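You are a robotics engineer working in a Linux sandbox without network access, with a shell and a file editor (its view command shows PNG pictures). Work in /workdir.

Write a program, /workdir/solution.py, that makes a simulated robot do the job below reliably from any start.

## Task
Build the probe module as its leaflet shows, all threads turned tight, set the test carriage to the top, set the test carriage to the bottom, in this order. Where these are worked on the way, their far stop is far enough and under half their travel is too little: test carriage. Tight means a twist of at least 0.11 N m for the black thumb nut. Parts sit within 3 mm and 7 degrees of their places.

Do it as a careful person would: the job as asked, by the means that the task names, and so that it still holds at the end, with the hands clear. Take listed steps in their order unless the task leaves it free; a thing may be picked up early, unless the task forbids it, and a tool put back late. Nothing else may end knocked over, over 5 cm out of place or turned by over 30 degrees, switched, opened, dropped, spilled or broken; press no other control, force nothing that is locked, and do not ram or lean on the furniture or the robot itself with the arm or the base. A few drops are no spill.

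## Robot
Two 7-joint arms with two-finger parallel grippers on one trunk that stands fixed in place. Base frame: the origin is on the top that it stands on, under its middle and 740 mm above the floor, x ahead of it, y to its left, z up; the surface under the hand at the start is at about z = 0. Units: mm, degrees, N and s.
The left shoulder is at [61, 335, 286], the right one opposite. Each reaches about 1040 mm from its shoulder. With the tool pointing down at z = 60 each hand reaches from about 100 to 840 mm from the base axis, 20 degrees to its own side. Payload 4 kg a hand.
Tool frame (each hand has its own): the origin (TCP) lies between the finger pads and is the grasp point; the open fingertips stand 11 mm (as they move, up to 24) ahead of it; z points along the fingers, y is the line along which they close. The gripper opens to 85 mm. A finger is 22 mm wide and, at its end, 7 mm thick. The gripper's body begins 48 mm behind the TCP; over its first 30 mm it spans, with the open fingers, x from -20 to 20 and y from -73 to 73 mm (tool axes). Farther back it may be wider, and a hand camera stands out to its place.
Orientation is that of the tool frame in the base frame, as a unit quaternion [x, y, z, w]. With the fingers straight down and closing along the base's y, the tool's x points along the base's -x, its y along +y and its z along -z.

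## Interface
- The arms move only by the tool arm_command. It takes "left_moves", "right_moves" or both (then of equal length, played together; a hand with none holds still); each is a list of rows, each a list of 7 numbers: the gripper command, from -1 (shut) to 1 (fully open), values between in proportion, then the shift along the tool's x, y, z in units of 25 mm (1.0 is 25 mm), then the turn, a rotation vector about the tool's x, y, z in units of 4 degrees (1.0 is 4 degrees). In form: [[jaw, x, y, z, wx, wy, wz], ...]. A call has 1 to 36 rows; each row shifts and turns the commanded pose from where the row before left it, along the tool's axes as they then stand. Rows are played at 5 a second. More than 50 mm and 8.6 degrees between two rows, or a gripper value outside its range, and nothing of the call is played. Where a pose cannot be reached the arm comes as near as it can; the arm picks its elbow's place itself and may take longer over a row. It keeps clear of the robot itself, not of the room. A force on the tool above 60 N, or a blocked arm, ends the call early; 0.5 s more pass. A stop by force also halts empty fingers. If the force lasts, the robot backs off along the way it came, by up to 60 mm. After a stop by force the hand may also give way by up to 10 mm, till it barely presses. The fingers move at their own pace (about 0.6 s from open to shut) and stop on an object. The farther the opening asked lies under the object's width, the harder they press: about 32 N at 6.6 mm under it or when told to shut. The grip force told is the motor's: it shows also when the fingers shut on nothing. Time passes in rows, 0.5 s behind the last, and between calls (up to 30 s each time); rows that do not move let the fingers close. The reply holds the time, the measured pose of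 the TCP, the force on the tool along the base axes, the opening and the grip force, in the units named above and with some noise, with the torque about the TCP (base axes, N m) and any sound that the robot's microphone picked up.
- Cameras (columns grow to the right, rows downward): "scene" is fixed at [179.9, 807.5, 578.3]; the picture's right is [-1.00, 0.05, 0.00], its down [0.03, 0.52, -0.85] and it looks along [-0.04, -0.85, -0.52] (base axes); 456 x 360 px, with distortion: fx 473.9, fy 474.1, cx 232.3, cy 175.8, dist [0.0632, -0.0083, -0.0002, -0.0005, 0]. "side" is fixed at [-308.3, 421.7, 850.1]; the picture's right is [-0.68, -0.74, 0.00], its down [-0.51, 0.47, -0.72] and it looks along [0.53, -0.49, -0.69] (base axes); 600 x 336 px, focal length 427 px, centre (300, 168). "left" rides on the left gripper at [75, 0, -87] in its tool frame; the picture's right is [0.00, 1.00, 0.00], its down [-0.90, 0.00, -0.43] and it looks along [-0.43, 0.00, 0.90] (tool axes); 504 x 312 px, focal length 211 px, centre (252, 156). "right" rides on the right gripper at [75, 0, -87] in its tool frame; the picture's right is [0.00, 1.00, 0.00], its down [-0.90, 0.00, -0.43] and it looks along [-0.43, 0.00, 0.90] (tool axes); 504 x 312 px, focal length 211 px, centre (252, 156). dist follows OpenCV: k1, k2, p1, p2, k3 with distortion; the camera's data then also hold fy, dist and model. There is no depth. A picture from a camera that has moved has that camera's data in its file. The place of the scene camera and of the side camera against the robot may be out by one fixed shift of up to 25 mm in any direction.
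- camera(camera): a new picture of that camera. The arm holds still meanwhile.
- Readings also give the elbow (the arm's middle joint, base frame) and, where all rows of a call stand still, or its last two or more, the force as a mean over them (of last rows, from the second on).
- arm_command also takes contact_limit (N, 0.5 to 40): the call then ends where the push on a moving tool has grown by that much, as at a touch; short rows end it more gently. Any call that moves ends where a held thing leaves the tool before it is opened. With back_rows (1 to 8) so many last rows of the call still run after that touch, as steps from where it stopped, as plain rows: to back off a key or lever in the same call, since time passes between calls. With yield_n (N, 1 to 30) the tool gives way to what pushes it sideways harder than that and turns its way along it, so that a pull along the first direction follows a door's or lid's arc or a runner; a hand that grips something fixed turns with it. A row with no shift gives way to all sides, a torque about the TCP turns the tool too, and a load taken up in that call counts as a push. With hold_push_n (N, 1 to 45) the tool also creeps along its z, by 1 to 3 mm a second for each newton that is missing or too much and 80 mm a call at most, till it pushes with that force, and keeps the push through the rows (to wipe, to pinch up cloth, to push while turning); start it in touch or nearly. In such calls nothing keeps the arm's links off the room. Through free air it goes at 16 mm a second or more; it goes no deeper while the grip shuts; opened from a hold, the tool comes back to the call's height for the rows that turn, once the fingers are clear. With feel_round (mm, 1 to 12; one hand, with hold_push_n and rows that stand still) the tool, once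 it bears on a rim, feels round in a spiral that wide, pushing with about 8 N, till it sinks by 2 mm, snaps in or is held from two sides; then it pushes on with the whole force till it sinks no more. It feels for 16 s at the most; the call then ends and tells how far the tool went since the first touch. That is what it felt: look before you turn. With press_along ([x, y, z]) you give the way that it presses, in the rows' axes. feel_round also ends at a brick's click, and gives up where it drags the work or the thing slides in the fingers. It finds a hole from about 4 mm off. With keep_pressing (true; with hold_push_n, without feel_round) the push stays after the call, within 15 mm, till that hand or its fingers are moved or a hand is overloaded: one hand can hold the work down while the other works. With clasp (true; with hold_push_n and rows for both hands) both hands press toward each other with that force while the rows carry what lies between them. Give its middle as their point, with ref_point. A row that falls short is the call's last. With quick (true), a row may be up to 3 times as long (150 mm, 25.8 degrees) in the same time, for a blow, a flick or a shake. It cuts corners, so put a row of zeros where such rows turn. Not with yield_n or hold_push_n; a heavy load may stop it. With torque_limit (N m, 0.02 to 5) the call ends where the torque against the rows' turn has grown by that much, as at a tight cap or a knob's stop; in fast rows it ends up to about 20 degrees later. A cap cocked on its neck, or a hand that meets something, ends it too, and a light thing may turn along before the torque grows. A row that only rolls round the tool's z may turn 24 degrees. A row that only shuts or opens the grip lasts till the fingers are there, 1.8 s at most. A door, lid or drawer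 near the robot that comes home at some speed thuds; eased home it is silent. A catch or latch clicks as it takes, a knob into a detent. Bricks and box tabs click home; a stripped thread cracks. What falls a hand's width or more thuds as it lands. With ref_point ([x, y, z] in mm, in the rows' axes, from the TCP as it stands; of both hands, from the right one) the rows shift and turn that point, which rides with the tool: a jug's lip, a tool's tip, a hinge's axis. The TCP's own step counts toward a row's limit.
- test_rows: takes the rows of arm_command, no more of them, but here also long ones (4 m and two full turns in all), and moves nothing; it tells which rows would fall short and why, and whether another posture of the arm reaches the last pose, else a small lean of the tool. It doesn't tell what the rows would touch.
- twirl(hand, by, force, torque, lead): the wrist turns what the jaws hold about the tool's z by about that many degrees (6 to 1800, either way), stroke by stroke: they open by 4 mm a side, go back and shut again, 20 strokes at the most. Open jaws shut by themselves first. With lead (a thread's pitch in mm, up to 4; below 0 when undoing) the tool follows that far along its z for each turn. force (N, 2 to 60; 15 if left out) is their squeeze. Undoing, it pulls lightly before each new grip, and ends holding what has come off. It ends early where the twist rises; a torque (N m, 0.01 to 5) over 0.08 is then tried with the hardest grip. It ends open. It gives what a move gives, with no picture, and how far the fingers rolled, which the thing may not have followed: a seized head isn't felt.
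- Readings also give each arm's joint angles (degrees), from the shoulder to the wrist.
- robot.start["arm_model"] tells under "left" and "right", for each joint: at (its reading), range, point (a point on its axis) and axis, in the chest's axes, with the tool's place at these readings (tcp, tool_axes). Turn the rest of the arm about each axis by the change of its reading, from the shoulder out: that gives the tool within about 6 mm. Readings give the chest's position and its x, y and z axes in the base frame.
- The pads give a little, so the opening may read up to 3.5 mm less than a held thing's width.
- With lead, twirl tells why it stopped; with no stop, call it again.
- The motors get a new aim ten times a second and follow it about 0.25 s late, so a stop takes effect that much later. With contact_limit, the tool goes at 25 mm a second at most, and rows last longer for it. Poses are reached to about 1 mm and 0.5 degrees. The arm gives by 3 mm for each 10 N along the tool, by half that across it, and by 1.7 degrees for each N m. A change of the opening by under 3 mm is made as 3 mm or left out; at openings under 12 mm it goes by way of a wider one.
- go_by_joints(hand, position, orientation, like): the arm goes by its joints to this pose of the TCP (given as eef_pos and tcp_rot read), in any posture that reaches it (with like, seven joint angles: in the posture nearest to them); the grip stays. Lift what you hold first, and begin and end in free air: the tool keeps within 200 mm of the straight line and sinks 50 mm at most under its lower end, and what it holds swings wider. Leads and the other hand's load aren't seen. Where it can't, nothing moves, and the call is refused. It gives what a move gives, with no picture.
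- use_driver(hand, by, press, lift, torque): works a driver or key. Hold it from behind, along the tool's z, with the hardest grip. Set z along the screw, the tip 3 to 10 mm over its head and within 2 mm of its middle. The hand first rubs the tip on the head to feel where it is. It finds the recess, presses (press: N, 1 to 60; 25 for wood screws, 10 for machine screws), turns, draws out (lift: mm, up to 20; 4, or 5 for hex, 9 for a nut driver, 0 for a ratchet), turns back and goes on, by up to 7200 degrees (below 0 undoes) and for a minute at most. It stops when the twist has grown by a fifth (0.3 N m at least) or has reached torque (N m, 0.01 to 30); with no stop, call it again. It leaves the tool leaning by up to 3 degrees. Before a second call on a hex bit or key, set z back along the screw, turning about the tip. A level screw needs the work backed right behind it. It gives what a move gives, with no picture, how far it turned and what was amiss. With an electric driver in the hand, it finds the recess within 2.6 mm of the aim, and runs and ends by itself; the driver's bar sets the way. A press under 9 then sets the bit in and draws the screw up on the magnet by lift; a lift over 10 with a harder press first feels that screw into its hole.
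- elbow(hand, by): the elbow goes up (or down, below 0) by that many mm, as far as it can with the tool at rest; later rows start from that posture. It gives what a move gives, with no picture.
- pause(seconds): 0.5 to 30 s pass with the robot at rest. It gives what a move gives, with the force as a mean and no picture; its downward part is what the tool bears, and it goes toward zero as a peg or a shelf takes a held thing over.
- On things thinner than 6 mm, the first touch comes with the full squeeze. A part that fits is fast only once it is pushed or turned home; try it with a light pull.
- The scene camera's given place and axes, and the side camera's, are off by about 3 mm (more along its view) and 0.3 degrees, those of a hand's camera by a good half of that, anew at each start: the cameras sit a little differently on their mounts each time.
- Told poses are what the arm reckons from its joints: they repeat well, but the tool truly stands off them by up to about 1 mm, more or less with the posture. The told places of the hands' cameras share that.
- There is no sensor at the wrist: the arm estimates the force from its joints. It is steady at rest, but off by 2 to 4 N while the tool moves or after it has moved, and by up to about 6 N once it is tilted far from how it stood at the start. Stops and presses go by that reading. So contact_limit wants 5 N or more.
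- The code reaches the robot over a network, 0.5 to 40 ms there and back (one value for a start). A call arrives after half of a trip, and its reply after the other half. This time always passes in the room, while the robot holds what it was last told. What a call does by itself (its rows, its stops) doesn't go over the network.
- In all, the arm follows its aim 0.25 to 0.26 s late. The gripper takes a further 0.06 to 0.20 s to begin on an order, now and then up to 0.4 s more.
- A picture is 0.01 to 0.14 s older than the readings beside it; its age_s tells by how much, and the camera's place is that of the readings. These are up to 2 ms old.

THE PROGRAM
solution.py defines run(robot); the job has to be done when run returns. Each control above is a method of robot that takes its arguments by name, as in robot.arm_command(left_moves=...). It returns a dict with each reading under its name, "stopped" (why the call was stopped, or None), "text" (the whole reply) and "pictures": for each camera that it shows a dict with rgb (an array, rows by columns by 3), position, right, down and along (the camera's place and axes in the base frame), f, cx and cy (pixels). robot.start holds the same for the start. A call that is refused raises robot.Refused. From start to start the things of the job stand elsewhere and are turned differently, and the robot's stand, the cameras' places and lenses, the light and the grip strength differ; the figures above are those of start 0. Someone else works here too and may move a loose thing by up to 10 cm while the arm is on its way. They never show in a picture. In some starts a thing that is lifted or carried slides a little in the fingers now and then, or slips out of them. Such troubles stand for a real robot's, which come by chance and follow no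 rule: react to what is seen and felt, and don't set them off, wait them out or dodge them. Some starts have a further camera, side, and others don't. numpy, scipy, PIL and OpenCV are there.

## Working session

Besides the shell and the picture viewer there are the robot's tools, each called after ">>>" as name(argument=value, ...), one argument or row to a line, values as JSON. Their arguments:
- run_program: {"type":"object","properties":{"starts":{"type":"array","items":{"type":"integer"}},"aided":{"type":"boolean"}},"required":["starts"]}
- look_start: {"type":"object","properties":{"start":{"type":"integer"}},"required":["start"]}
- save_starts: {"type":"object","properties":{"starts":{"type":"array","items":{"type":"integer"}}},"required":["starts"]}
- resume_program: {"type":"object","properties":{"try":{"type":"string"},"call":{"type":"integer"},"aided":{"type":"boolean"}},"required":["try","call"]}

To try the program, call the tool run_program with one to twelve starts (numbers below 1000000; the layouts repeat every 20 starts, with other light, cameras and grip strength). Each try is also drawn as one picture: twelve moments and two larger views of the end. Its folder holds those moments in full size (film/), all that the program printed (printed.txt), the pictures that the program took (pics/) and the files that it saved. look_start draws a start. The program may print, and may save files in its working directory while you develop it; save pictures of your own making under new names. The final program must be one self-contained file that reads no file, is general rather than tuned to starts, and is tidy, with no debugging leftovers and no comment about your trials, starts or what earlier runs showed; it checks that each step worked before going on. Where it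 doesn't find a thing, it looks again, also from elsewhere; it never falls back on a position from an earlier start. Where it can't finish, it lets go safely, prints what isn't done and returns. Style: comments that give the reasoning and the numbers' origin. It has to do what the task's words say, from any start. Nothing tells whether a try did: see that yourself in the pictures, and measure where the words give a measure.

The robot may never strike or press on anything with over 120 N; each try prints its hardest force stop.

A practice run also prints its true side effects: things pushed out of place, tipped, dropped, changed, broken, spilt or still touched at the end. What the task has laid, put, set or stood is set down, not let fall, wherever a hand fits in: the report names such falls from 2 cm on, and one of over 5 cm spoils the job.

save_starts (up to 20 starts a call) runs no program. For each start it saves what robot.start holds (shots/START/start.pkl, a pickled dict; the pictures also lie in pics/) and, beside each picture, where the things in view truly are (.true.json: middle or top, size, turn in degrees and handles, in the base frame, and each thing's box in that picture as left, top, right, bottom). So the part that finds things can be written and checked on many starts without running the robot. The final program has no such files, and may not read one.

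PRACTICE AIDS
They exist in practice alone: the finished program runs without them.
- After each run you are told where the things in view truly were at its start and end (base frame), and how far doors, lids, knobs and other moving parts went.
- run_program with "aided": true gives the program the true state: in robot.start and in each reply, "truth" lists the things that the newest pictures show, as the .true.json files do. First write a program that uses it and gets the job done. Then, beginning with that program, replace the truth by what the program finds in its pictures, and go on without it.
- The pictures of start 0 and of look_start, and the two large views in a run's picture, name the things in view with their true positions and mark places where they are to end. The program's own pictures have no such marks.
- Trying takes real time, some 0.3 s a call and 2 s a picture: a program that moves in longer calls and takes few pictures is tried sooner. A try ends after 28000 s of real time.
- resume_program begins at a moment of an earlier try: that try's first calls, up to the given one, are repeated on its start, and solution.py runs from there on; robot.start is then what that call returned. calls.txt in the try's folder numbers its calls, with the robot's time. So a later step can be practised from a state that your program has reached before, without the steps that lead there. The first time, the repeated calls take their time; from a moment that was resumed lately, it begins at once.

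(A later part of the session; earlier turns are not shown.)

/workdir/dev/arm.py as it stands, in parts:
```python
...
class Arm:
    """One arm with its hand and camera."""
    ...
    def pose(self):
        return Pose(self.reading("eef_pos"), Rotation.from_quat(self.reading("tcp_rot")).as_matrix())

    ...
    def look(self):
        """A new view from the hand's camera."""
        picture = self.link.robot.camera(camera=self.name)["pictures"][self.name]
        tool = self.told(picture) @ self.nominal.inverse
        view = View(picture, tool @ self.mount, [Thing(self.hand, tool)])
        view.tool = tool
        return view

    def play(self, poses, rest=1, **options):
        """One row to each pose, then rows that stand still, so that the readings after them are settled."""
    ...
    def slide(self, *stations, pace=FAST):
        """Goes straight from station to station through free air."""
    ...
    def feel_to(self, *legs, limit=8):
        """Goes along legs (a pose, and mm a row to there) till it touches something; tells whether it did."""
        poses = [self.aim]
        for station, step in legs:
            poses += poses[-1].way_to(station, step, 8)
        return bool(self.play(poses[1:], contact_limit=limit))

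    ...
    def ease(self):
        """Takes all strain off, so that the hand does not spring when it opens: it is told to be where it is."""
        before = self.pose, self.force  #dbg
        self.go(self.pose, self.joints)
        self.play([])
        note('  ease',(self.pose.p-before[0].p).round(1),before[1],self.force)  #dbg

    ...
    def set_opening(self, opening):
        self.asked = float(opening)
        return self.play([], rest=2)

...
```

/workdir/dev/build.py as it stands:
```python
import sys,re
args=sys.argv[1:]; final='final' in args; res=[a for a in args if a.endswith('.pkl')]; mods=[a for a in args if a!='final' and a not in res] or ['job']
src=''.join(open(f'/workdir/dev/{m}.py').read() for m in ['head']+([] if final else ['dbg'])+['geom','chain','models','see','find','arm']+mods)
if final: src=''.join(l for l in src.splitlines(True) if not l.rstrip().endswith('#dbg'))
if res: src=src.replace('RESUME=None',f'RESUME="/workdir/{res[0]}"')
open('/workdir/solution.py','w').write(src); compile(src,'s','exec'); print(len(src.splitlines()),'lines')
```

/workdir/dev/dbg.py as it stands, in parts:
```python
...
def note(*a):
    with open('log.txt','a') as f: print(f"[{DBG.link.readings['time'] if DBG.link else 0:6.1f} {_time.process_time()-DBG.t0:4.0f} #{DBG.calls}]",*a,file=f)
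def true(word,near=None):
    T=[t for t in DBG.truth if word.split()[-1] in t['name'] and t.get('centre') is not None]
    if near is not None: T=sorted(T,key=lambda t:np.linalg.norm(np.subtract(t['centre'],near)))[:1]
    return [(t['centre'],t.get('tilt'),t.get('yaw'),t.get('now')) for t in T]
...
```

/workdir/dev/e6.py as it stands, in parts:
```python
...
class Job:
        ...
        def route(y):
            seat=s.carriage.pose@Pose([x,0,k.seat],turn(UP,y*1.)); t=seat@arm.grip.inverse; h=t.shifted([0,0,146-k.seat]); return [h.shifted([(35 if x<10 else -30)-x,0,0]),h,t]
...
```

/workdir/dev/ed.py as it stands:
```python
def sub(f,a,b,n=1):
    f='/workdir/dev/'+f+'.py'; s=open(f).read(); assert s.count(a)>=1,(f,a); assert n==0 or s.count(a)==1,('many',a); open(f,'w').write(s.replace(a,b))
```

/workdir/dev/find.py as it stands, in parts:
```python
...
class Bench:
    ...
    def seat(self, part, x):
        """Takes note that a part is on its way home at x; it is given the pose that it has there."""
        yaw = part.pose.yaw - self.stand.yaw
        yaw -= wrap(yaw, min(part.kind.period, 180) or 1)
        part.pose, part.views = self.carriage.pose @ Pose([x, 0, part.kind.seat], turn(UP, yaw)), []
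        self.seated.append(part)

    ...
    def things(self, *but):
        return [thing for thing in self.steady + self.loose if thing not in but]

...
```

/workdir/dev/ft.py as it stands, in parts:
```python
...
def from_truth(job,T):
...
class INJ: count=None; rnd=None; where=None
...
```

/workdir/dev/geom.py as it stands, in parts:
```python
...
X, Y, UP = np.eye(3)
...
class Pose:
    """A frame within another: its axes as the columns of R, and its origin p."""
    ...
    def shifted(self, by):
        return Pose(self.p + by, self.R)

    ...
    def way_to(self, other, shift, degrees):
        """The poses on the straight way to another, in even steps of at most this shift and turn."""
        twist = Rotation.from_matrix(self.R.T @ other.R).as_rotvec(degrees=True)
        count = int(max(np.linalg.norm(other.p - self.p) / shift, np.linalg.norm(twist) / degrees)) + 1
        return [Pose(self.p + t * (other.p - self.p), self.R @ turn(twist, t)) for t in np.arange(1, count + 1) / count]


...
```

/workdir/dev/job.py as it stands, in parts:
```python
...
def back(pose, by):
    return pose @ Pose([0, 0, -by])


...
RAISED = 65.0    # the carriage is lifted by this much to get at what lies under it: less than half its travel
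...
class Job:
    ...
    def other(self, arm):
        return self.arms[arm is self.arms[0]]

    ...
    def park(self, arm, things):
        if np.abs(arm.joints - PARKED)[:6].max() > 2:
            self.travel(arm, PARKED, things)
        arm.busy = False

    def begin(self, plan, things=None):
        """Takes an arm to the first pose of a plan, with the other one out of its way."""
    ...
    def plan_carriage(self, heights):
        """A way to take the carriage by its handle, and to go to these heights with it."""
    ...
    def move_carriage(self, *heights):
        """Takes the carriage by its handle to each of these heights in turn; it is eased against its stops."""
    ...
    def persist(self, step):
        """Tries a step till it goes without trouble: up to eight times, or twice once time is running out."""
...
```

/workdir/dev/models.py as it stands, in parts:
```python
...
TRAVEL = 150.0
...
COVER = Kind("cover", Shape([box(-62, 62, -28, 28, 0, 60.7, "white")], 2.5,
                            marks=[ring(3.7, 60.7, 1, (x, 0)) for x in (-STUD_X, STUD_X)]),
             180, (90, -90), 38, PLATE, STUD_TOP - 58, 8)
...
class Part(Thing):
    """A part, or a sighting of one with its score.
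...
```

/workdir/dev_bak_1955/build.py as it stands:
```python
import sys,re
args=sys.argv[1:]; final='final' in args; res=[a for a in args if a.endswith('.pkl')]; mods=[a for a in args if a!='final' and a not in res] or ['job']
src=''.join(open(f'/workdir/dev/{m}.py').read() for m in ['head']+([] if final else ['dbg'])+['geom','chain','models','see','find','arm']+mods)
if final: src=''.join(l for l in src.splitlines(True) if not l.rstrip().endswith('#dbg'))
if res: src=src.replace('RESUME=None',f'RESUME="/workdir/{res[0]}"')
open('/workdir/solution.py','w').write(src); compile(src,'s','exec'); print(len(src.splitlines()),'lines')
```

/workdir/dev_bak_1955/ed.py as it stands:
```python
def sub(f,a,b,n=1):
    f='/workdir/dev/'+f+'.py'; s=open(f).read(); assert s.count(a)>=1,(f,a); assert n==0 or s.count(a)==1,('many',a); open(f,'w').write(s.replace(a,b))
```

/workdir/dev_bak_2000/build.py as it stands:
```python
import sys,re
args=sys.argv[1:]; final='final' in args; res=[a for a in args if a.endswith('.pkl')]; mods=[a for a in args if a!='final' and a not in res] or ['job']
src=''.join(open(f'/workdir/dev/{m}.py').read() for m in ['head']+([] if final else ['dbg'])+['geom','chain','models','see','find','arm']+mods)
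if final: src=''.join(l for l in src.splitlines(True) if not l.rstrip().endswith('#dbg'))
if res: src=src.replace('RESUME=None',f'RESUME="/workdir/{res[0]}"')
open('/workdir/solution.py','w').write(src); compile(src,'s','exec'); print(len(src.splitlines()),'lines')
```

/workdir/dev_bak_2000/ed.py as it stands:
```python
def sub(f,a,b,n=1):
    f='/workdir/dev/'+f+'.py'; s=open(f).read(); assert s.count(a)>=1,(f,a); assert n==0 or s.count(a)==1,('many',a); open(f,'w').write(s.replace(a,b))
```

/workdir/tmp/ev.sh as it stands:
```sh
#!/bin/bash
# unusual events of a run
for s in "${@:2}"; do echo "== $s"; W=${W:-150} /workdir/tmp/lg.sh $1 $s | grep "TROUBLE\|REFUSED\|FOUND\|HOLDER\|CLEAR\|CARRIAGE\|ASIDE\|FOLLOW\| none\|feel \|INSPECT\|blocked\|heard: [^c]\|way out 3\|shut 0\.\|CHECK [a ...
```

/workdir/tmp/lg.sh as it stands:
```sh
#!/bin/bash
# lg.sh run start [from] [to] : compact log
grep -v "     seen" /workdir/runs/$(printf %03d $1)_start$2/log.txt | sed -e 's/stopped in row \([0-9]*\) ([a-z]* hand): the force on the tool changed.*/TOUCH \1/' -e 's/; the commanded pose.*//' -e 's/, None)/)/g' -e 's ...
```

>>> run_program(
  starts=[90,91],
)

```text
start 90: the program ran to its end; ended at 954 s after 512 calls; force stops 0; side effects: none; picture: runs/051_start90/film.png
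truly, at the start (base frame, mm): brass guide bush middle [462.0, 151.0, 10.0], turned -166.0 degrees; red probe plunger middle [214.0, 277.0, 28.0], turned -95.0 degrees; blue coil spring middle [201.0, 78.0, 17.0], turned 51.0 degrees; green sensor board middle [396.0, 179.0, 20.0], turned -98.0 degrees; small square motor middle [319.0, -117.0, 21.0], turned -122.0 degrees; spacer tube middle [364.0, -199.0, 29.0], turned 146.0 degrees; spacer tube middle [336.0, -61.0, 29.0], turned 146.0 degrees; white module cover middle [127.0, -148.0, 30.0], turned 60.0 degrees; yellow encoder wheel middle [304.0, 118.0, 6.0], turned -125.0 degrees; black thumb nut middle [465.0, -62.0, 7.0], turned -174.0 degrees; black thumb nut middle [285.0, -243.0, 7.0], turned -43.0 degrees; test carriage middle [415.0, 53.0, 63.0], slid to 0.0 (shut 0.0, open 150.0); probe module leaflet middle [630.0, -221.0, 133.0], turned -90.0 degrees; wooden parts holder middle [353.0, 185.0, 12.0], turned -98.0 degrees; purple motor driver middle [405.0, 355.0, 13.0], turned -90.0 degrees; yellow fuse module middle [335.0, 355.0, 14.0], turned -90.0 degrees
truly, at the end (base frame, mm): brass guide bush middle [321.0, 55.0, 55.0], turned 100.0 degrees; red probe plunger middle [320.0, 55.0, 59.0], turned -110.0 degrees; blue coil spring middle [320.0, 56.0, 92.0], turned 6.0 degrees; green sensor board middle [343.0, 56.0, 75.0], turned -90.0 degrees; small square motor middle [366.0, 56.0, 76.0], turned -180.0 degrees; spacer tube middle [296.0, 55.0, 84.0], turned -111.0 degrees; spacer tube middle [394.0, 55.0, 84.0], turned -124.0 degrees; white module cover middle [346.0, 55.0, 86.0], turned 90.0 degrees; yellow encoder wheel middle [366.0, 56.0, 94.0], turned -34.0 degrees; black thumb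 nut middle [296.0, 55.0, 123.0], turned -145.0 degrees; black thumb nut middle [394.0, 55.0, 123.0], turned -43.0 degrees; test carriage middle [415.0, 53.0, 63.0], slid to -0.0 (shut 0.0, open 150.0)
truly, parts that move: test carriage slides from 0 (shut) to 150 (open) mm: 0 at the start, 0 to 150 on the way, -0 at the end

start 91: the program ran to its end; ended at 873 s after 468 calls; force stops 0; side effects: none; picture: runs/051_start91/film.png
truly, at the start (base frame, mm): brass guide bush middle [283.0, -69.0, 10.0], turned -114.0 degrees; red probe plunger middle [101.0, 9.0, 28.0], turned 6.0 degrees; blue coil spring middle [153.0, 47.0, 17.0], turned -73.0 degrees; green sensor board middle [327.0, 262.0, 20.0], turned -94.0 degrees; small square motor middle [310.0, -259.0, 21.0], turned -84.0 degrees; spacer tube middle [253.0, 208.0, 29.0], turned 160.0 degrees; spacer tube middle [295.0, -115.0, 29.0], turned 141.0 degrees; white module cover middle [409.0, 198.0, 30.0], turned -151.0 degrees; yellow encoder wheel middle [125.0, 216.0, 6.0], turned -152.0 degrees; black thumb nut middle [175.0, -37.0, 7.0], turned -154.0 degrees; black thumb nut middle [358.0, -47.0, 7.0], turned -15.0 degrees; test carriage middle [365.0, 53.0, 63.0], slid to 0.0 (shut 0.0, open 150.0); probe module leaflet middle [544.0, -188.0, 133.0], turned -101.0 degrees; wooden parts holder middle [283.0, 265.0, 12.0], turned -94.0 degrees
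truly, at the end (base frame, mm): brass guide bush middle [271.0, 55.0, 58.0], turned -75.0 degrees; red probe plunger middle [270.0, 55.0, 62.0], turned 6.0 degrees; blue coil spring middle [271.0, 54.0, 95.0], turned -89.0 degrees; green sensor board middle [292.0, 55.0, 78.0], turned -90.0 degrees; small square motor middle [316.0, 55.0, 79.0], turned 90.0 degrees; spacer tube middle [344.0, 55.0, 87.0], turned 160.0 degrees; spacer tube middle [246.0, 55.0, 87.0], turned 141.0 degrees; white module cover middle [296.0, 55.0, 89.0], turned -90.0 degrees; yellow encoder wheel middle [316.0, 55.0, 97.0], turned 72.0 degrees; black thumb nut middle [344.0, 55.0, 126.0], turned 146.0 degrees; black thumb nut middle [246.0, 55.0, 126.0], turned -90.0 degrees; test carriage middle [365.0, 53.0, 66.0], slid to 2.9 (shut 0.0, open 150.0)
truly, parts that move: test carriage slides from 0 (shut) to 150 (open) mm: 0 at the start, 0 to 150 on the way, 2.9 at the end
```

```bash
cd /workdir && tail -22 runs/051_start91/log.txt | cut -c1-220; echo; tail -14 runs/051_start90/log.txt | cut -c1-220; tmp/ev.sh 051 90 91 | cut -c1-200 | head -30
```

```text
[ 775.2   92 #425]   stroke 2.3 [ 0.7 -0.3  0.4] 180 19.1 [ 1.5 -2.9  6.4] [ 0.17  0.12 -0.05]
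[ 782.5   92 #427]   stroke 1.8 [ 0.6 -0.7  0. ] 180 19.1 [ 1.3 -3.5  3.5] [-0.02  0.09 -0.03]
[ 789.8   92 #429]   stroke 1.29 [ 0.6 -0.5  0. ] 180 19.1 [ 1.6 -4.3  2.7] [ 0.05  0.11 -0.05]
[ 796.9   93 #431]   stroke 0.8 [ 0.7 -0.3  0.1] 180 19.1 [ 3.9 -2.2  3.3] [0.08 0.23 0.07]
[ 804.0   93 #433]   stroke 0.3 [ 0.5 -0.7  0. ] 180 19.1 [ 2.1 -4.3  4.6] [ 0.07  0.05 -0.05]
[ 807.9   93 #435]    > arm_command stopped in row 6 (right hand): the torque grew by the amount asked; the commanded pose is now the measured one
[ 810.3   93 #435]   stroke 0.09 [-0.4 -0.  -0.7] 75 19.5 [ 2.9 -0.9  3.2] [ 0.34  0.31 -0.1 ]
[ 812.5   93 #437]    > arm_command stopped in row 4 (right hand): the torque grew by the amount asked; the commanded pose is now the measured one
[ 814.1   93 #437]   stroke 0.04 [ 0.2 -0.8 -0.6] 18 19.5 [ 0.4 -2.   1.6] [0.21 0.04 0.07]
[ 815.5   93 #439]    > arm_command stopped in row 4 (right hand): the torque grew by the amount asked; the commanded pose is now the measured one
[ 817.1   93 #439]   stroke -0.02 [ 1.2  0.1 -0.7] 21 19.9 [-0.3 -0.7  0.7] [ 0.06 -0.08 -0.06]
[ 821.9   93 #441]   stroke -0.52 [ 1.5  0.7 -0.1] 180 19.9 [ 4.1 -4.5  1.6] [0.15 0.   0.08]
[ 831.4   93 #447] CHECK thumb nut [0. 0. 0.] 0.86 0.82 else [-0.7  0.   3. ] 0.33 [ 0.2 -0.   0. ] right 30 [245.4  55.2 123.2] []
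[ 831.4   93 #447] STEP 0
[ 831.4   93 #447] CARRIAGE (150.0, 0) right -90 30 [ 84.  -65.7  64.4] 24 4.7 [ 19.  21.   0. 122. -50.  38. 112.]
[ 838.3   94 #452]   stand [ 0.7 -1.5 -0.5] [295.1  53.8   0. ] 0.1 0.58
[ 842.6   94 #455]   shut 16.0 [-0.2  0.2 -0.2] [-0.2 -0.6  3.3]
[ 851.8   94 #457]   moved 149.7 149.7 [  2.1  -1.7 -16. ] 16.0
[ 863.1   94 #460]   moved 0.4 0.4 [-4.2 -7.3  3. ] 16.0
[ 867.9   94 #465]   stand [-0.2 -0.   1.6] [294.9  53.8   2.1] 0.14 0.55
[ 867.9   94 #466]   back off [array([380., -67., 155.])]
[ 873.1   94 #468] END 0

[ 890.5  105 #480]   stroke -0.31 [ 0.7 -0.5 -0.6] 8 20.0 [ 2.7 -0.8 -0.1] [-0.24  0.51 -0.17]
[ 891.8  105 #482]    > arm_command stopped in row 4 (left hand): the torque grew by the amount asked; the commanded pose is now the measured one
[ 893.3  105 #482]   stroke -0.33 [ 0.8 -0.2  0.1] 5 20.0 [ 0.9 -1.5 -0.5] [-0.47  0.3  -0.14]
[ 898.2  105 #484]   stroke -0.83 [1.4 0.5 0.5] 180 19.6 [1.1 0.4 5.5] [0.   0.03 0.08]
[ 907.7  105 #490] CHECK thumb nut [0. 0. 0.] 0.84 0.83 else [0.7 0.  3. ] 0.18 [0.1 0.1 0. ] left 150 [296.6  55.5 123.5] []
[ 907.7  105 #490] STEP 0
[ 907.7  106 #490] CARRIAGE (150.0, 0) left 90 20 [ 84.  -63.3  65.5] 24 4.5 [52. 48.  0. 62. 12. 86. 35.]
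[ 915.0  106 #495]   stand [ 0.8  0.5 -0.1] [346.5  55.9   0.7] 0.07 0.62
[ 919.5  106 #498]   shut 15.9 [-0.5  0.3  0.1] [-1.1 -0.2 -0.2]
[ 928.7  106 #500]   moved 150.0 151.0 [-1.9  0.2 -7.1] 15.9
[ 940.1  106 #503]   moved 1.0 1.0 [-6.   2.2 10.5] 15.9
[ 944.9  106 #508]   stand [-0.   0.  -0.7] [346.5  56.    0.4] 0.26 0.65
[ 944.9  106 #509]   back off [array([430., -45., 164.])]
[ 953.5  107 #512] END 0
== 90
== 91
grep: /workdir/runs/041_start90/log.txt: No such file or directory
grep: /workdir/runs/041_start91/log.txt: No such file or directory
```

View /workdir/runs/051_start91/film.png

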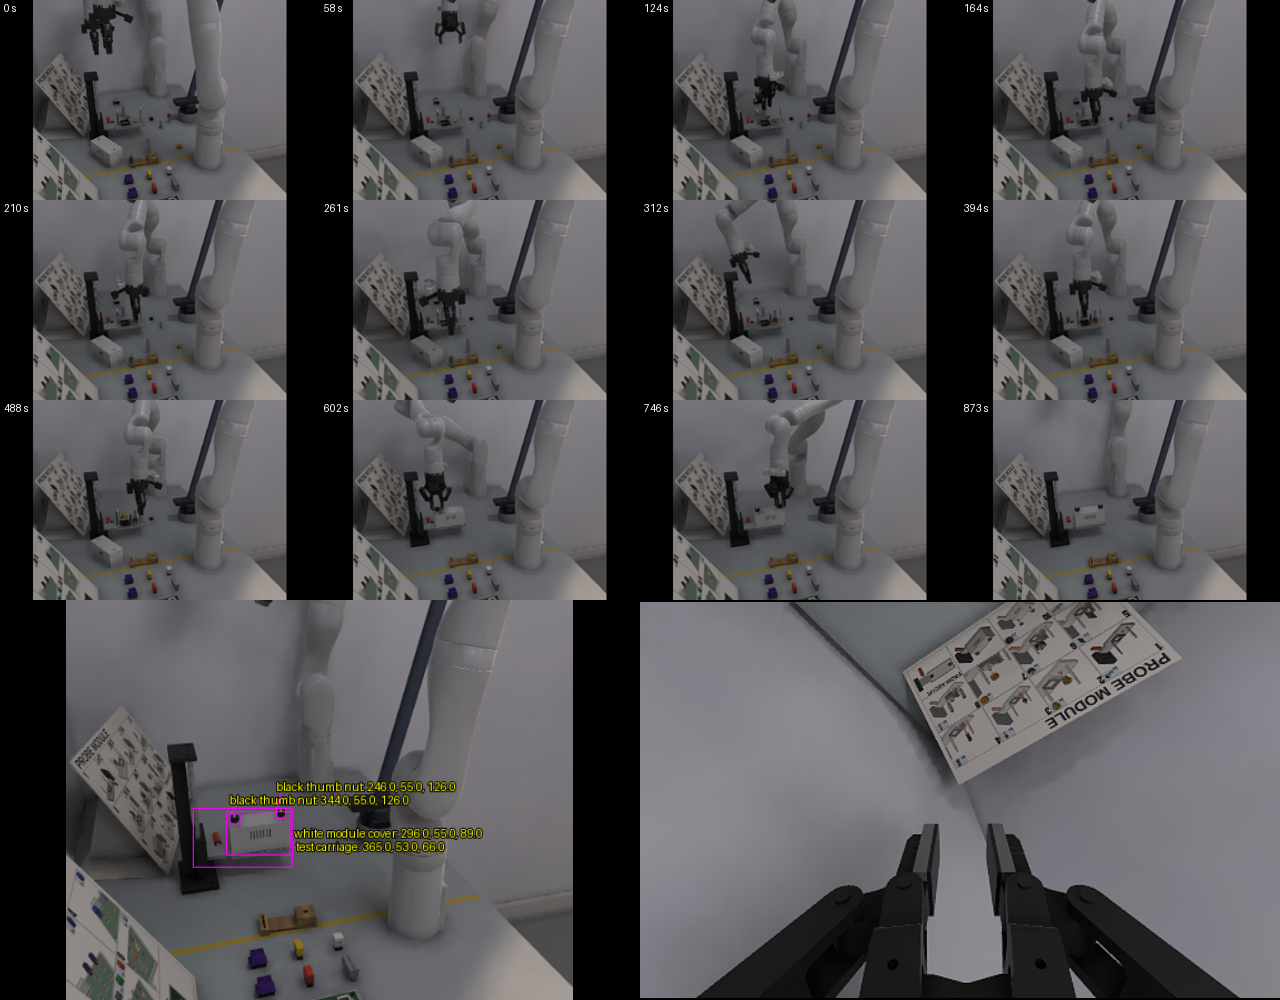

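```bash
cd /workdir && cat tmp/ev.sh; cat dev/e14.py; grep -h "test carriage slides" runs/0[345]*/printed.txt 2>/dev/null | head -3; for d in runs/04[0-9]_start* runs/03[0-9]_start*; do [ -f $d/log.txt ] && grep -A9 "CARRIAGE (150.0, 0)" $d/log.txt | grep -E "CARRIAGE|moved|truth|stand" | cut -c19-130 | sed "s|^|$(basename $d) |"; done | tail -70
```

```text
#!/bin/bash
# unusual events of a run
for s in "${@:2}"; do echo "== $s"; W=${W:-150} /workdir/tmp/lg.sh $1 $s | grep "TROUBLE\|REFUSED\|FOUND\|HOLDER\|CLEAR\|CARRIAGE\|ASIDE\|FOLLOW\| none\|feel \|INSPECT\|blocked\|heard: [^c]\|way out 3\|shut 0\.\|CHECK [a-z ]*\[[^]]* \([2-9]\|[1-9][0-9]\)\.[0-9]*\]" | awk '{k=$2; if(k==p&&(k=="INSPECT"||k=="ASIDE")){n++}else{if(n)print "   (+" n ")"; n=0; print}; p=k}' ; done

MAX_TROUBLES=8
def run(robot):
    import os; INJ.rnd=rnd=np.random.default_rng(int.from_bytes(os.urandom(4),'little')); case=next_case(); note('CASE',case)
    job=INJ.job=Job(robot); b=job.bench; from_truth(job,robot.start['truth'])
    try:
        for i,(kind,x) in enumerate(STEPS[:case['first']+len(case['drops'])]):
            if i<case['first']:
                try:
                    if arm:=quick_pick(job,kind,x): quick_place(job,arm,x); job.checked.append(b.seated[-1]); continue
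                except Dropped as e: job.fallen.append(e.part); job.recover()
            else: INJ.where=case['drops'][i-case['first']]; INJ.v=rnd.normal(0,.3,2).tolist()
            for _ in range(5):
                if any(s in job.to_build for s in STEPS[:i+1]): save(job); job.persist(job.build_on)
            if i>=case['first']: note('DONE',kind.name,(kind,x) not in job.to_build)
    except Trouble as e: note('FAILED',e)
043_start59    stand [-0.1 -0.1 -0.5] [345.   54.7  -0.1] 0.07 0.68
043_start59    moved 150.0 150.0 [  0.6  -5.5 -13.3] 16.0
043_start59    truth [([415.0, 53.0, 213.0], None, None, 150.0)]
043_start59    moved 0.0 -0.2 [-3.1 -1.  10.5] 16.0
043_start59    truth [([415.0, 53.0, 63.0], None, None, -0.0)]
043_start59    stand [-0.1  0.2  0.4] [344.8  54.9   0.4] 0.06 0.7
043_start59    truth [([415.0, 53.0, 63.0], None, None, 0.2)]
044_start55  CARRIAGE (150.0, 0) left 90 10 [ 84.  -67.7  66.2] 32 3.3 [51. 45.  0. 64.  6. 79. 37.]
044_start55    stand [-0.  -0.1 -0.1] [345.9   5.3   0.6] -0.02 0.68
044_start55    moved 150.0 150.7 [ -3.3  -3.8 -10. ] 16.0
044_start55    truth [([415.0, 3.0, 213.0], None, None, 150.0)]
044_start55    moved 0.6 0.6 [-5.5  1.6  5.6] 16.0
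044_start55    truth [([415.0, 3.0, 63.0], None, None, -0.0)]
044_start55    stand [-0.   0.1 -0.1] [345.9   5.4   0.5] -0.01 0.68
044_start55    truth [([415.0, 3.0, 63.0], None, None, -0.0)]
044_start64  CARRIAGE (150.0, 0) left 90 10 [ 84.  -67.7  66.2] 32 3.3 [48. 40.  0. 75.  7. 73. 39.]
044_start64    stand [-0.2 -0.2  0.5] [344.5  54.7   0.4] 0.0 0.64
044_start64    moved 150.0 150.3 [  2.4  -2.1 -14.1] 15.8
044_start64    truth [([415.0, 53.0, 213.0], None, None, 150.0)]
044_start64    moved 0.3 0.3 [-1.2  2.7  5. ] 15.8
044_start64    truth [([415.0, 53.0, 63.0], None, None, -0.0)]
044_start64    stand [-0.   0.   0.3] [344.5  54.7   0.6] 0.02 0.65
044_start64    truth [([415.0, 53.0, 63.0], None, None, 0.0)]
045_start66  CARRIAGE (150.0, 0) left 90 20 [ 84.  -63.3  65.5] 24 3.4 [59. 50.  0. 58. 10. 89. 29.]
045_start66    stand [-0.2 -0.4 -0.1] [295.3   4.5   0.5] 0.31 0.65
045_start66    moved 150.0 150.5 [  2.6   2.3 -17.8] 16.0
045_start66    truth [([365.0, 3.0, 213.0], None, None, 150.0)]
045_start66    moved 2.9 2.9 [-3.8  5.4 -0.7] 16.0
045_start66    truth [([365.0, 3.0, 66.0], None, None, 2.6)]
045_start66    stand [-0.1  0.1  2.4] [295.1   4.5   5.3] 0.52 0.66
045_start66    truth [([365.0, 3.0, 68.0], None, None, 5.2)]
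045_start66  CARRIAGE (150.0, 0) left 90 20 [ 84.  -63.3  65.5] 24 3.1 [59. 50.  0. 58. 10. 90. 30.]
045_start66    stand [-0.1  0.4 -0. ] [295.    4.9   5.3] 0.47 0.63
045_start66    moved 150.0 150.4 [  4.   -3.4 -11.3] 16.0
045_start66    truth [([365.0, 3.0, 213.0], None, None, 150.0)]
045_start66    moved 0.3 0.3 [0.4 3.2 5.5] 16.0
045_start66    truth [([365.0, 3.0, 63.0], None, None, -0.0)]
045_start66    stand [-0.  -0.1 -0.3] [295.    4.8   0. ] 0.56 0.64
045_start66    truth [([365.0, 3.0, 63.0], None, None, 0.0)]
045_start67  CARRIAGE (150.0, 0) left 90 20 [ 84.  -63.3  65.5] 24 3.4 [52. 48.  0. 62. 12. 86. 35.]
045_start67    stand [-0.1 -0.1 -0.1] [344.4  55.1   0.8] 0.16 0.65
045_start67    moved 150.0 150.8 [ 1.7 -3.2 -6.4] 16.0
045_start67    truth [([415.0, 53.0, 213.0], None, None, 150.0)]
045_start67    moved 0.6 0.6 [-3.   2.7 13.6] 16.0
045_start67    truth [([415.0, 53.0, 63.0], None, None, -0.0)]
045_start67    stand [0.1 0.1 0.4] [344.5  55.2   0.9] 0.2 0.66
045_start67    truth [([415.0, 53.0, 63.0], None, None, -0.0)]
046_start68  CARRIAGE (150.0, 0) right -90 30 [ 84.  -65.7  64.4] 24 4.2 [  9.  24.   0. 116. -45.  44. 115.]
046_start68    stand [ 2.2  0.5 -0.8] [346.3   5.3  -0.4] -0.14 0.59
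046_start68    moved 150.0 150.1 [  1.8  -4.  -16. ] 16.0
046_start68    truth [([415.0, 3.0, 213.0], None, None, 150.0)]
046_start68    moved 15.6 15.6 [-2.9 -5.2 -5.3] 16.0
046_start68    truth [([415.0, 3.0, 79.0], None, None, 16.1)]
046_start68    stand [ 0.4 -0.2  3. ] [346.7   5.1  18.6] -0.07 0.6
046_start68  CARRIAGE (150.0, 0) right -90 30 [ 84.  -65.7  64.4] 24 4.3 [  9.  22.   0. 114. -43.  47. 112.]
046_start68    stand [ 0.   0.3 -0.5] [346.7   5.3  18.1] -0.13 0.63
046_start68    moved 150.0 150.2 [ -1.4   1.8 -12.3] 16.0
046_start68    truth [([415.0, 3.0, 213.0], None, None, 150.0)]
046_start68    moved 0.0 -0.4 [-5.2 -1.8  4.7] 16.0
046_start68    truth [([415.0, 3.0, 63.0], None, None, -0.0)]
046_start68    stand [0.1 0.3 1.2] [346.8   5.6   1.2] -0.12 0.63
046_start68    truth [([415.0, 3.0, 64.0], None, None, 1.2)]
030_start57  CARRIAGE (150.0, 0) left 90 10 [ 84.  -67.7  66.2] 32 3.0 [48. 40.  0. 75.  7. 73. 39.]
030_start57    stand [-0.3  0.3  0.5] [345.5  56.2   0.6] 0.18 0.58
030_start57    moved 150.0 False [ 1.   0.7 -3.6] 16.0
030_start57    truth [([415.0, 53.0, 213.0], None, None, 150.0)]
030_start57    moved 0.5 False [-2.3  0.3 12.6] 16.0
030_start57    truth [([415.0, 53.0, 63.0], None, None, -0.0)]
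030_start57    stand [ 0.  -0.6  0.5] [345.5  55.5   1. ] 0.37 0.61
030_start57    truth [([415.0, 53.0, 63.0], None, None, -0.0)]
```

```bash
cd /workdir && grep -n "def from_truth" -A22 dev/ft.py | cut -c1-220; cat tmp/lg.sh; cat > dev/e19.py <<'EOF'

def run(robot):
    job=INJ.job=Job(robot); b=job.bench; from_truth(job,robot.start['truth'])
    b.sightings=[p for p in b.sightings]
    cover=Part(COVER,Pose()); b.seat(cover,0.0)
    arm=job.arms[1]; job.park(job.arms[0],b.things()); job.arms=[job.arms[1],job.arms[1]]; job.other=lambda a,o=Arm(job.link,'left'): o
    def T(w):
        arm.look(); note('  T',w,true('carriage')[0][3],arm.pose.p.round(1),(arm.pose.p-arm.aim.p).round(1),arm.opening,arm.force)
    for variant in ('asis','asis','ease','wide'):
        plan=job.plan_carriage((TRAVEL,0)); tool=plan.route[2]
        note('V',variant,round(tool.yaw),round(180-tool.tilt),plan.opening,plan.posture.round())
        job.begin(plan); arm.slide(plan.route[1]); T('before')
        h=true('carriage')[0][3]; tool=tool.shifted((h-b.raised)*UP); b.move_carriage(b.carriage.pose.shifted((h-b.raised)*UP))
        arm.slide(back(tool,30)); arm.feel_to((tool,5)); arm.set_opening(0); T('shut')
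        goal=tool.shifted(-h*UP)
        arm.feel_to((goal.shifted(60*UP),5),limit=15)
        arm.feel_to((goal.shifted(6*UP),5),limit=15); arm.play(arm.aim.way_to(goal.shifted(-4*UP),2,8),rest=5); T('down')
        b.move_carriage(b.carriage.pose.shifted(-b.raised*UP))
        if variant=='ease': arm.ease(); T('eased')
        arm.set_opening(plan.opening+6*(variant=='wide')); T('opened')
        arm.slide(back(arm.aim,10),pace=(15,8)); T('back10')
        arm.slide(back(arm.aim,40),pace=(15,8)); T('back50')
        arm.slide(back(arm.aim,60))
EOF
python dev/build.py job ft e19
```

```text
3:def from_truth(job,T):
4-    T=T['things'] if isinstance(T,dict) else T; b=job.bench; get=lambda k:[t for t in T if t['name']==k]
5-    c=get('test carriage')[0]['centre']; b.stand=Pose([round((c[0]-69.7)/5)*5,c[1]+2,0]); b.carriage=Thing(CARRIAGE,b.stand)
6-    b.fixed+=[Thing(COLUMN,b.stand),Thing(WALLS,b.stand)]
7-    import json; L=json.load(open('/workdir/tmp/leaflets.json'))
8-    L=max(L,key=lambda l:sum(any(np.abs(np.subtract(t['centre'],c)).max()<3 for c in l['parts']) for t in T if t.get('centre')))
9-    b.fixed+=[Thing(LEAFLET,Pose(p,R)) for p,R in L['leaflets']]
10-    for k,K in NAMES.items():
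11-        for t in get(k):
12-            if t.get('tilt',0)<5: b.sightings.append(Part(K,Pose([*t['centre'][:2],max(0,t['foot_top_z'][0])],turn(UP,t['yaw']+(90. if K in(COVER,BOARD) else 0.))),.8))
13-    B=[p for p in b.sightings if p.kind is BOARD]; h=get('wooden parts holder')
14-    if B and h:
15-        B=B[0]
16-        if np.linalg.norm((B.pose@np.array([-44.,0,0]))[:2]-h[0]['centre'][:2])>30: B.pose=B.pose.turned(180.)
17-        b.sightings.append(Part(HOLDER,B.pose,.8))
18-def quick_pick(job,kind,x):
19-    b=job.bench; part=b.best(kind)
20-    if not part: return None
21-    plan,tipped=job.plan_pick(part,x)
22-    if not plan or tipped is not None: return None
23-    arm=plan.arm; job.begin(plan); far,near,tool=plan.route
24-    arm.slide(near,back(tool,30)); arm.slide(tool,pace=(10,8)); arm.set_opening(0); b.sightings.remove(part)
25-    if arm.opening<width(kind)-4: arm.set_opening(plan.opening); arm.slide(far); return None
#!/bin/bash
# lg.sh run start [from] [to] : compact log
grep -v "     seen" /workdir/runs/$(printf %03d $1)_start$2/log.txt | sed -e 's/stopped in row \([0-9]*\) ([a-z]* hand): the force on the tool changed.*/TOUCH \1/' -e 's/; the commanded pose.*//' -e 's/, None)/)/g' -e 's/array(\(\[[^]]*\]\))/\1/g' -e 's/\.0\([],]\)/\1/g' -e 's/  */ /g' -e 's/\[ /[/g' -e 's/^\[\([0-9]*\)\.[0-9] [0-9]* /\1/' | cut -c1-${W:-200}
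2759 lines
```

>>> run_program(
  starts=[91,68],
  aided=true,
)

```text
start 91: the program ran to its end; ended at 94 s after 81 calls; force stops 0; side effects: none; picture: runs/052_start91/film.png
truly, at the start (base frame, mm): brass guide bush middle [283.0, -69.0, 10.0], turned -114.0 degrees; red probe plunger middle [101.0, 9.0, 28.0], turned 6.0 degrees; blue coil spring middle [153.0, 47.0, 17.0], turned -73.0 degrees; green sensor board middle [327.0, 262.0, 20.0], turned -94.0 degrees; small square motor middle [310.0, -259.0, 21.0], turned -84.0 degrees; spacer tube middle [253.0, 208.0, 29.0], turned 160.0 degrees; spacer tube middle [295.0, -115.0, 29.0], turned 141.0 degrees; white module cover middle [409.0, 198.0, 30.0], turned -151.0 degrees; yellow encoder wheel middle [125.0, 216.0, 6.0], turned -152.0 degrees; black thumb nut middle [175.0, -37.0, 7.0], turned -154.0 degrees; black thumb nut middle [358.0, -47.0, 7.0], turned -15.0 degrees; test carriage middle [365.0, 53.0, 63.0], slid to 0.0 (shut 0.0, open 150.0); probe module leaflet middle [544.0, -188.0, 133.0], turned -101.0 degrees; wooden parts holder middle [283.0, 265.0, 12.0], turned -94.0 degrees
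truly, at the end (base frame, mm): brass guide bush middle [283.0, -69.0, 10.0], turned -114.0 degrees; red probe plunger middle [101.0, 9.0, 28.0], turned 6.0 degrees; blue coil spring middle [153.0, 47.0, 17.0], turned -73.0 degrees; green sensor board middle [327.0, 262.0, 20.0], turned -94.0 degrees; small square motor middle [310.0, -259.0, 21.0], turned -84.0 degrees; spacer tube middle [253.0, 208.0, 29.0], turned 160.0 degrees; spacer tube middle [295.0, -115.0, 29.0], turned 141.0 degrees; white module cover middle [409.0, 198.0, 30.0], turned -151.0 degrees; yellow encoder wheel middle [125.0, 216.0, 6.0], turned -152.0 degrees; black thumb nut middle [175.0, -37.0, 7.0], turned -154.0 degrees; black thumb nut middle [358.0, -47.0, 7.0], turned -15.0 degrees; test carriage middle [365.0, 53.0, 64.0], slid to 0.5 (shut 0.0, open 150.0); probe module leaflet middle [544.0, -188.0, 133.0], turned -101.0 degrees; wooden parts holder middle [283.0, 265.0, 12.0], turned -94.0 degrees; purple motor driver middle [355.0, 355.0, 13.0], turned -90.0 degrees
truly, parts that move: test carriage slides from 0 (shut) to 150 (open) mm: 0 at the start, 0 to 60.3 on the way, 0.5 at the end

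start 68: the program ran to its end; ended at 94 s after 81 calls; force stops 0; side effects: none; picture: runs/052_start68/film.png
truly, at the start (base frame, mm): brass guide bush middle [172.0, 154.0, 10.0], turned 176.0 degrees; red probe plunger middle [516.0, 96.0, 28.0], turned -96.0 degrees; blue coil spring middle [305.0, 46.0, 17.0], turned 162.0 degrees; green sensor board middle [382.0, 120.0, 20.0], turned -83.0 degrees; small square motor middle [239.0, 22.0, 21.0], turned -49.0 degrees; spacer tube middle [325.0, -172.0, 29.0], turned 9.0 degrees; spacer tube middle [156.0, -38.0, 29.0], turned -38.0 degrees; white module cover middle [322.0, -297.0, 30.0], turned -119.0 degrees; yellow encoder wheel middle [454.0, 173.0, 6.0], turned 62.0 degrees; black thumb nut middle [255.0, -149.0, 7.0], turned -159.0 degrees; black thumb nut middle [442.0, -98.0, 7.0], turned -169.0 degrees; test carriage middle [415.0, 3.0, 63.0], slid to 0.0 (shut 0.0, open 150.0); probe module leaflet middle [615.0, -240.0, 133.0], turned -96.0 degrees; purple motor driver middle [405.0, 305.0, 13.0], turned -90.0 degrees; purple motor driver middle [405.0, 370.0, 13.0], turned -90.0 degrees; yellow fuse module middle [335.0, 305.0, 14.0], turned -90.0 degrees
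truly, at the end (base frame, mm): brass guide bush middle [172.0, 154.0, 10.0], turned 176.0 degrees; red probe plunger middle [516.0, 96.0, 28.0], turned -96.0 degrees; blue coil spring middle [305.0, 46.0, 17.0], turned 162.0 degrees; green sensor board middle [382.0, 120.0, 20.0], turned -83.0 degrees; small square motor middle [239.0, 22.0, 21.0], turned -49.0 degrees; spacer tube middle [325.0, -172.0, 29.0], turned 9.0 degrees; spacer tube middle [156.0, -38.0, 29.0], turned -38.0 degrees; white module cover middle [322.0, -297.0, 30.0], turned -119.0 degrees; yellow encoder wheel middle [454.0, 173.0, 6.0], turned 62.0 degrees; black thumb nut middle [255.0, -149.0, 7.0], turned -159.0 degrees; black thumb nut middle [442.0, -98.0, 7.0], turned -169.0 degrees; test carriage middle [415.0, 3.0, 63.0], slid to 0.0 (shut 0.0, open 150.0); probe module leaflet middle [615.0, -240.0, 133.0], turned -96.0 degrees; wooden parts holder middle [339.0, 115.0, 12.0], turned -83.0 degrees; purple motor driver middle [405.0, 305.0, 13.0], turned -90.0 degrees
truly, parts that move: test carriage slides from 0 (shut) to 150 (open) mm: 0 at the start, 0 to 59.2 on the way, 0 at the end
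```

```bash
cd /workdir && for s in 91 68; do W=130 tmp/lg.sh 52 $s | grep -E " T | V "; done
```

```text
2#1] V asis -90 30 24 [19. 21. 0. 123. -51. 38. 112.]
10#6] T before 0.0 [378.9 -36.3 107.7] [-0.1 -0.6 -0. ] 23.9 [-1.2 -0.3 2.4]
14#10] T shut 0.0 [379. -10.5 64.6] [0. 0.2 0.2] 16.0 [1.6 -3. 1.1]
23#14] T down -0.0 [378.8 -10.7 64.1] [-0.2 0. 3.7] 16.0 [-0.7 -3.7 10.6]
25#16] T opened 0.9 [378.8 -10.4 64.9] [-0.2 0.3 4.5] 23.5 [0.3 -1.1 2.1]
26#18] T back10 0.9 [379.4 -15.4 68.4] [0.4 0.3 -0.7] 23.5 [1.6 -0.6 0.5]
27#20] T back50 0.9 [379.2 -35.5 103.3] [0.2 0.2 -0.4] 23.5 [0.9 -0.4 0.2]
29#21] V asis -90 30 24 [19. 21. 0. 123. -51. 38. 112.]
32#25] T before 0.9 [378.9 -36.4 107.2] [-0.1 -0.7 -0.5] 23.5 [2.3 -0.5 0.5]
36#29] T shut 0.9 [378.9 -11.3 65.4] [-0.1 -0.6 0.1] 16.0 [-0.2 -0.4 1.5]
45#33] T down -0.0 [378.8 -11.4 64.1] [-0.2 -0.7 3.7] 16.0 [0.3 -2.8 7.9]
46#35] T opened 0.5 [378.8 -11.4 64.6] [-0.2 -0.7 4.2] 23.5 [1.5 -0.7 1.8]
47#37] T back10 0.5 [378.7 -15.8 69.2] [-0.3 -0.1 0.1] 23.5 [1.6 0.9 0. ]
49#39] T back50 0.5 [378.4 -35.8 103.7] [-0.6 -0.1 -0. ] 23.5 [1. 0.4 2.1]
50#40] V ease -90 30 24 [19. 21. 0. 123. -51. 38. 112.]
53#44] T before 0.5 [379.1 -36.1 107.8] [0.1 -0.4 0.1] 23.5 [1.2 0. 1.1]
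57#48] T shut 0.4 [378.8 -10.8 65.3] [-0.2 -0.1 0.4] 16.0 [-0.5 -1.7 3. ]
66#52] T down -0.0 [378.7 -11.1 64.3] [-0.3 -0.4 3.9] 16.0 [-0.5 -1.4 9. ]
67#55] T eased 0.5 [378.7 -11.1 64.7] [0. 0. 0.4] 16.0 [0.7 0.5 -0.2]
69#57] T opened 0.5 [378.8 -11. 64.8] [0.1 0.1 0.5] 23.5 [0.8 0.5 2. ]
70#59] T back10 0.5 [377.9 -16.5 72.5] [-0.8 -0.3 -0.4] 23.5 [0.9 0. 0.9]
71#61] T back50 0.5 [379. -36.7 107.5] [0.4 -0.2 0.1] 23.5 [-0.6 -0.4 2.1]
72#62] V wide -90 30 24 [19. 21. 0. 123. -51. 38. 112.]
75#66] T before 0.5 [378.8 -36. 107.7] [-0.2 -0.3 -0. ] 23.5 [2. -2.1 0.3]
80#70] T shut 0.5 [378.8 -10.8 65.1] [-0.2 -0.1 0.2] 16.0 [1.2 -1. 2.1]
88#74] T down -0.0 [378.9 -10.8 64.3] [-0.1 -0.1 3.9] 16.0 [-0.8 -1.5 10.7]
90#76] T opened 0.5 [378.8 -10.8 64. ] [-0.2 -0.1 3.6] 29.6 [0.5 0.5 3.3]
91#78] T back10 0.5 [378.4 -15.9 68.5] [-0.6 -0.2 -0.6] 29.6 [1.3 1.3 1. ]
92#80] T back50 0.5 [378.7 -35.5 103.2] [-0.3 0.2 -0.5] 29.6 [1.6 0.3 0.7]
3#1] V asis -90 30 24 [9. 24. 0. 116. -45. 44. 115.]
11#6] T before 0.0 [428.5 -85.9 107.6] [-0.5 -0.2 -0.1] 24.5 [1.7 -0.2 2.2]
15#10] T shut 0.1 [429.7 -60.8 64.3] [0.7 -0.1 -0.1] 16.0 [3.2 -1.4 2.2]
24#14] T down -0.0 [429.7 -60.9 64. ] [0.7 -0.2 3.6] 16.0 [2.9 -2.8 9.4]
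25#16] T opened 0.0 [429.7 -60.9 63.9] [0.7 -0.2 3.5] 23.6 [3.1 -1.3 2.3]
26#18] T back10 0.0 [429. -66. 68.6] [0. -0.3 -0.5] 23.6 [2.4 0.9 0.1]
28#20] T back50 0.0 [429. -86. 103.2] [0. -0.3 -0.5] 23.6 [1.3 -1.4 -0.8]
29#21] V asis -90 30 24 [9. 24. 0. 116. -45. 44. 115.]
32#25] T before 0.0 [428.5 -85.8 107.9] [-0.5 -0.1 0.2] 23.6 [1.9 -1.8 0.8]
36#29] T shut 0.0 [429.4 -61. 64.8] [0.4 -0.3 0.4] 16.0 [2.7 -1.3 0.8]
45#33] T down -0.0 [429.6 -60.8 64.7] [0.6 -0.1 4.3] 16.0 [2.4 -3.2 12.7]
47#35] T opened 0.0 [429.6 -60.8 64.7] [0.6 -0.1 4.3] 23.6 [2.7 -1.1 2.1]
48#37] T back10 0.0 [429.7 -65.9 69.3] [0.7 -0.2 0.2] 23.6 [1.5 -1.8 0.1]
49#39] T back50 0.0 [428.9 -86.2 103. ] [-0.1 -0.5 -0.7] 23.6 [1.7 -0.6 -1.9]
50#40] V ease -90 30 24 [9. 24. 0. 116. -45. 44. 115.]
53#44] T before 0.0 [428.8 -85.8 107.6] [-0.2 -0.1 -0.1] 23.6 [1.2 -2.8 0.8]
58#48] T shut 0.1 [429.6 -60.5 64.5] [0.6 0.2 0.1] 16.0 [2.6 -0.9 2.4]
67#52] T down -0.0 [429.5 -60.5 64.2] [0.5 0.2 3.8] 16.0 [1.9 -1. 12.2]
68#55] T eased 0.0 [429.5 -60.5 64.2] [0. 0. 0.] 16.0 [1.2 -0.8 2.9]
69#57] T opened 0.0 [429.5 -60.5 64.1] [0. 0. -0.1] 23.6 [0.8 -1.3 2.5]
70#59] T back10 0.0 [429.3 -66.2 72.9] [-0.1 -0.6 0.1] 23.6 [2.8 -0.4 0.5]
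72#61] T back50 0.0 [428.9 -85.9 107.3] [-0.3 -0.1 -0.1] 23.6 [0.1 -1.2 -0.7]
73#62] V wide -90 30 24 [9. 24. 0. 116. -45. 44. 115.]
76#66] T before 0.0 [428.8 -85.8 107.3] [-0.2 -0.1 -0.4] 23.6 [3.1 -1.6 2.3]
80#70] T shut 0.0 [429.6 -61. 64.2] [0.6 -0.3 -0.2] 16.0 [3.4 -1.9 0.9]
89#74] T down -0.0 [429.8 -60.9 64.1] [0.8 -0.2 3.7] 16.0 [2.5 -3.7 11.6]
90#76] T opened 0.0 [429.8 -60.9 64.1] [0.8 -0.2 3.7] 29.5 [2.8 -1.4 2.9]
91#78] T back10 0.0 [428.7 -66.2 68.2] [-0.3 -0.5 -0.9] 29.5 [0.5 -1.6 -0.4]
93#80] T back50 0.0 [428.9 -86.4 103. ] [-0.1 -0.7 -0.7] 29.5 [1.4 -0.2 0.2]
```

```bash
cd /workdir && cat > /tmp/e.py <<'EOF'
from ed import sub
J='job'
sub(J,'''        arm.set_opening(plan.opening)
        arm.slide(back(arm.aim, 50), pace=(15, 8))
        views = [arm.look()]
        arm.slide(back(arm.aim, 60))
''','''        arm.set_opening(plan.opening)
        arm.slide(clear := back(arm.aim, 50), pace=(15, 8))
        if reached and reached[-1] and heights[-1] == 0:
            # A hand that lets go may lift the carriage by up to 3 mm, so the shut fingertips push it down again.
            # They meet the handle after 15 to 30 mm, as the hand leans.
            arm.set_opening(0)
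            arm.feel_to((back(clear, -36), 2))
            note('  pushed',((arm.pose.p-clear.p)@clear.z).round(1),arm.force)  #dbg
            arm.slide(clear, pace=(15, 8))
        views = [arm.look()]
        arm.slide(back(arm.aim, 60))
''')
EOF
cd dev && PYTHONPATH=. python /tmp/e.py && cd .. && cat > dev/e19.py <<'EOF'

def run(robot):
    job=INJ.job=Job(robot); b=job.bench; from_truth(job,robot.start['truth'])
    job.persist(lambda: job.move_carriage(RAISED)); note('TRUE',true('carriage'))
    job.persist(lambda: job.move_carriage(0)); note('TRUE',true('carriage'))
    cover=Part(COVER,Pose()); b.seat(cover,0.0)
    for a in job.arms:
        job.park(job.other(a),b.things()); arms=job.arms; o=job.other(a)
        job.arms=[a,a]; job.other=lambda _:o
        try: job.persist(lambda: job.move_carriage(TRAVEL,0)); note('TRUE',true('carriage'))
        except Trouble as e: note('no',e)
        job.arms=arms; del job.other
EOF
python dev/build.py job ft e19
```

```text
2755 lines
```

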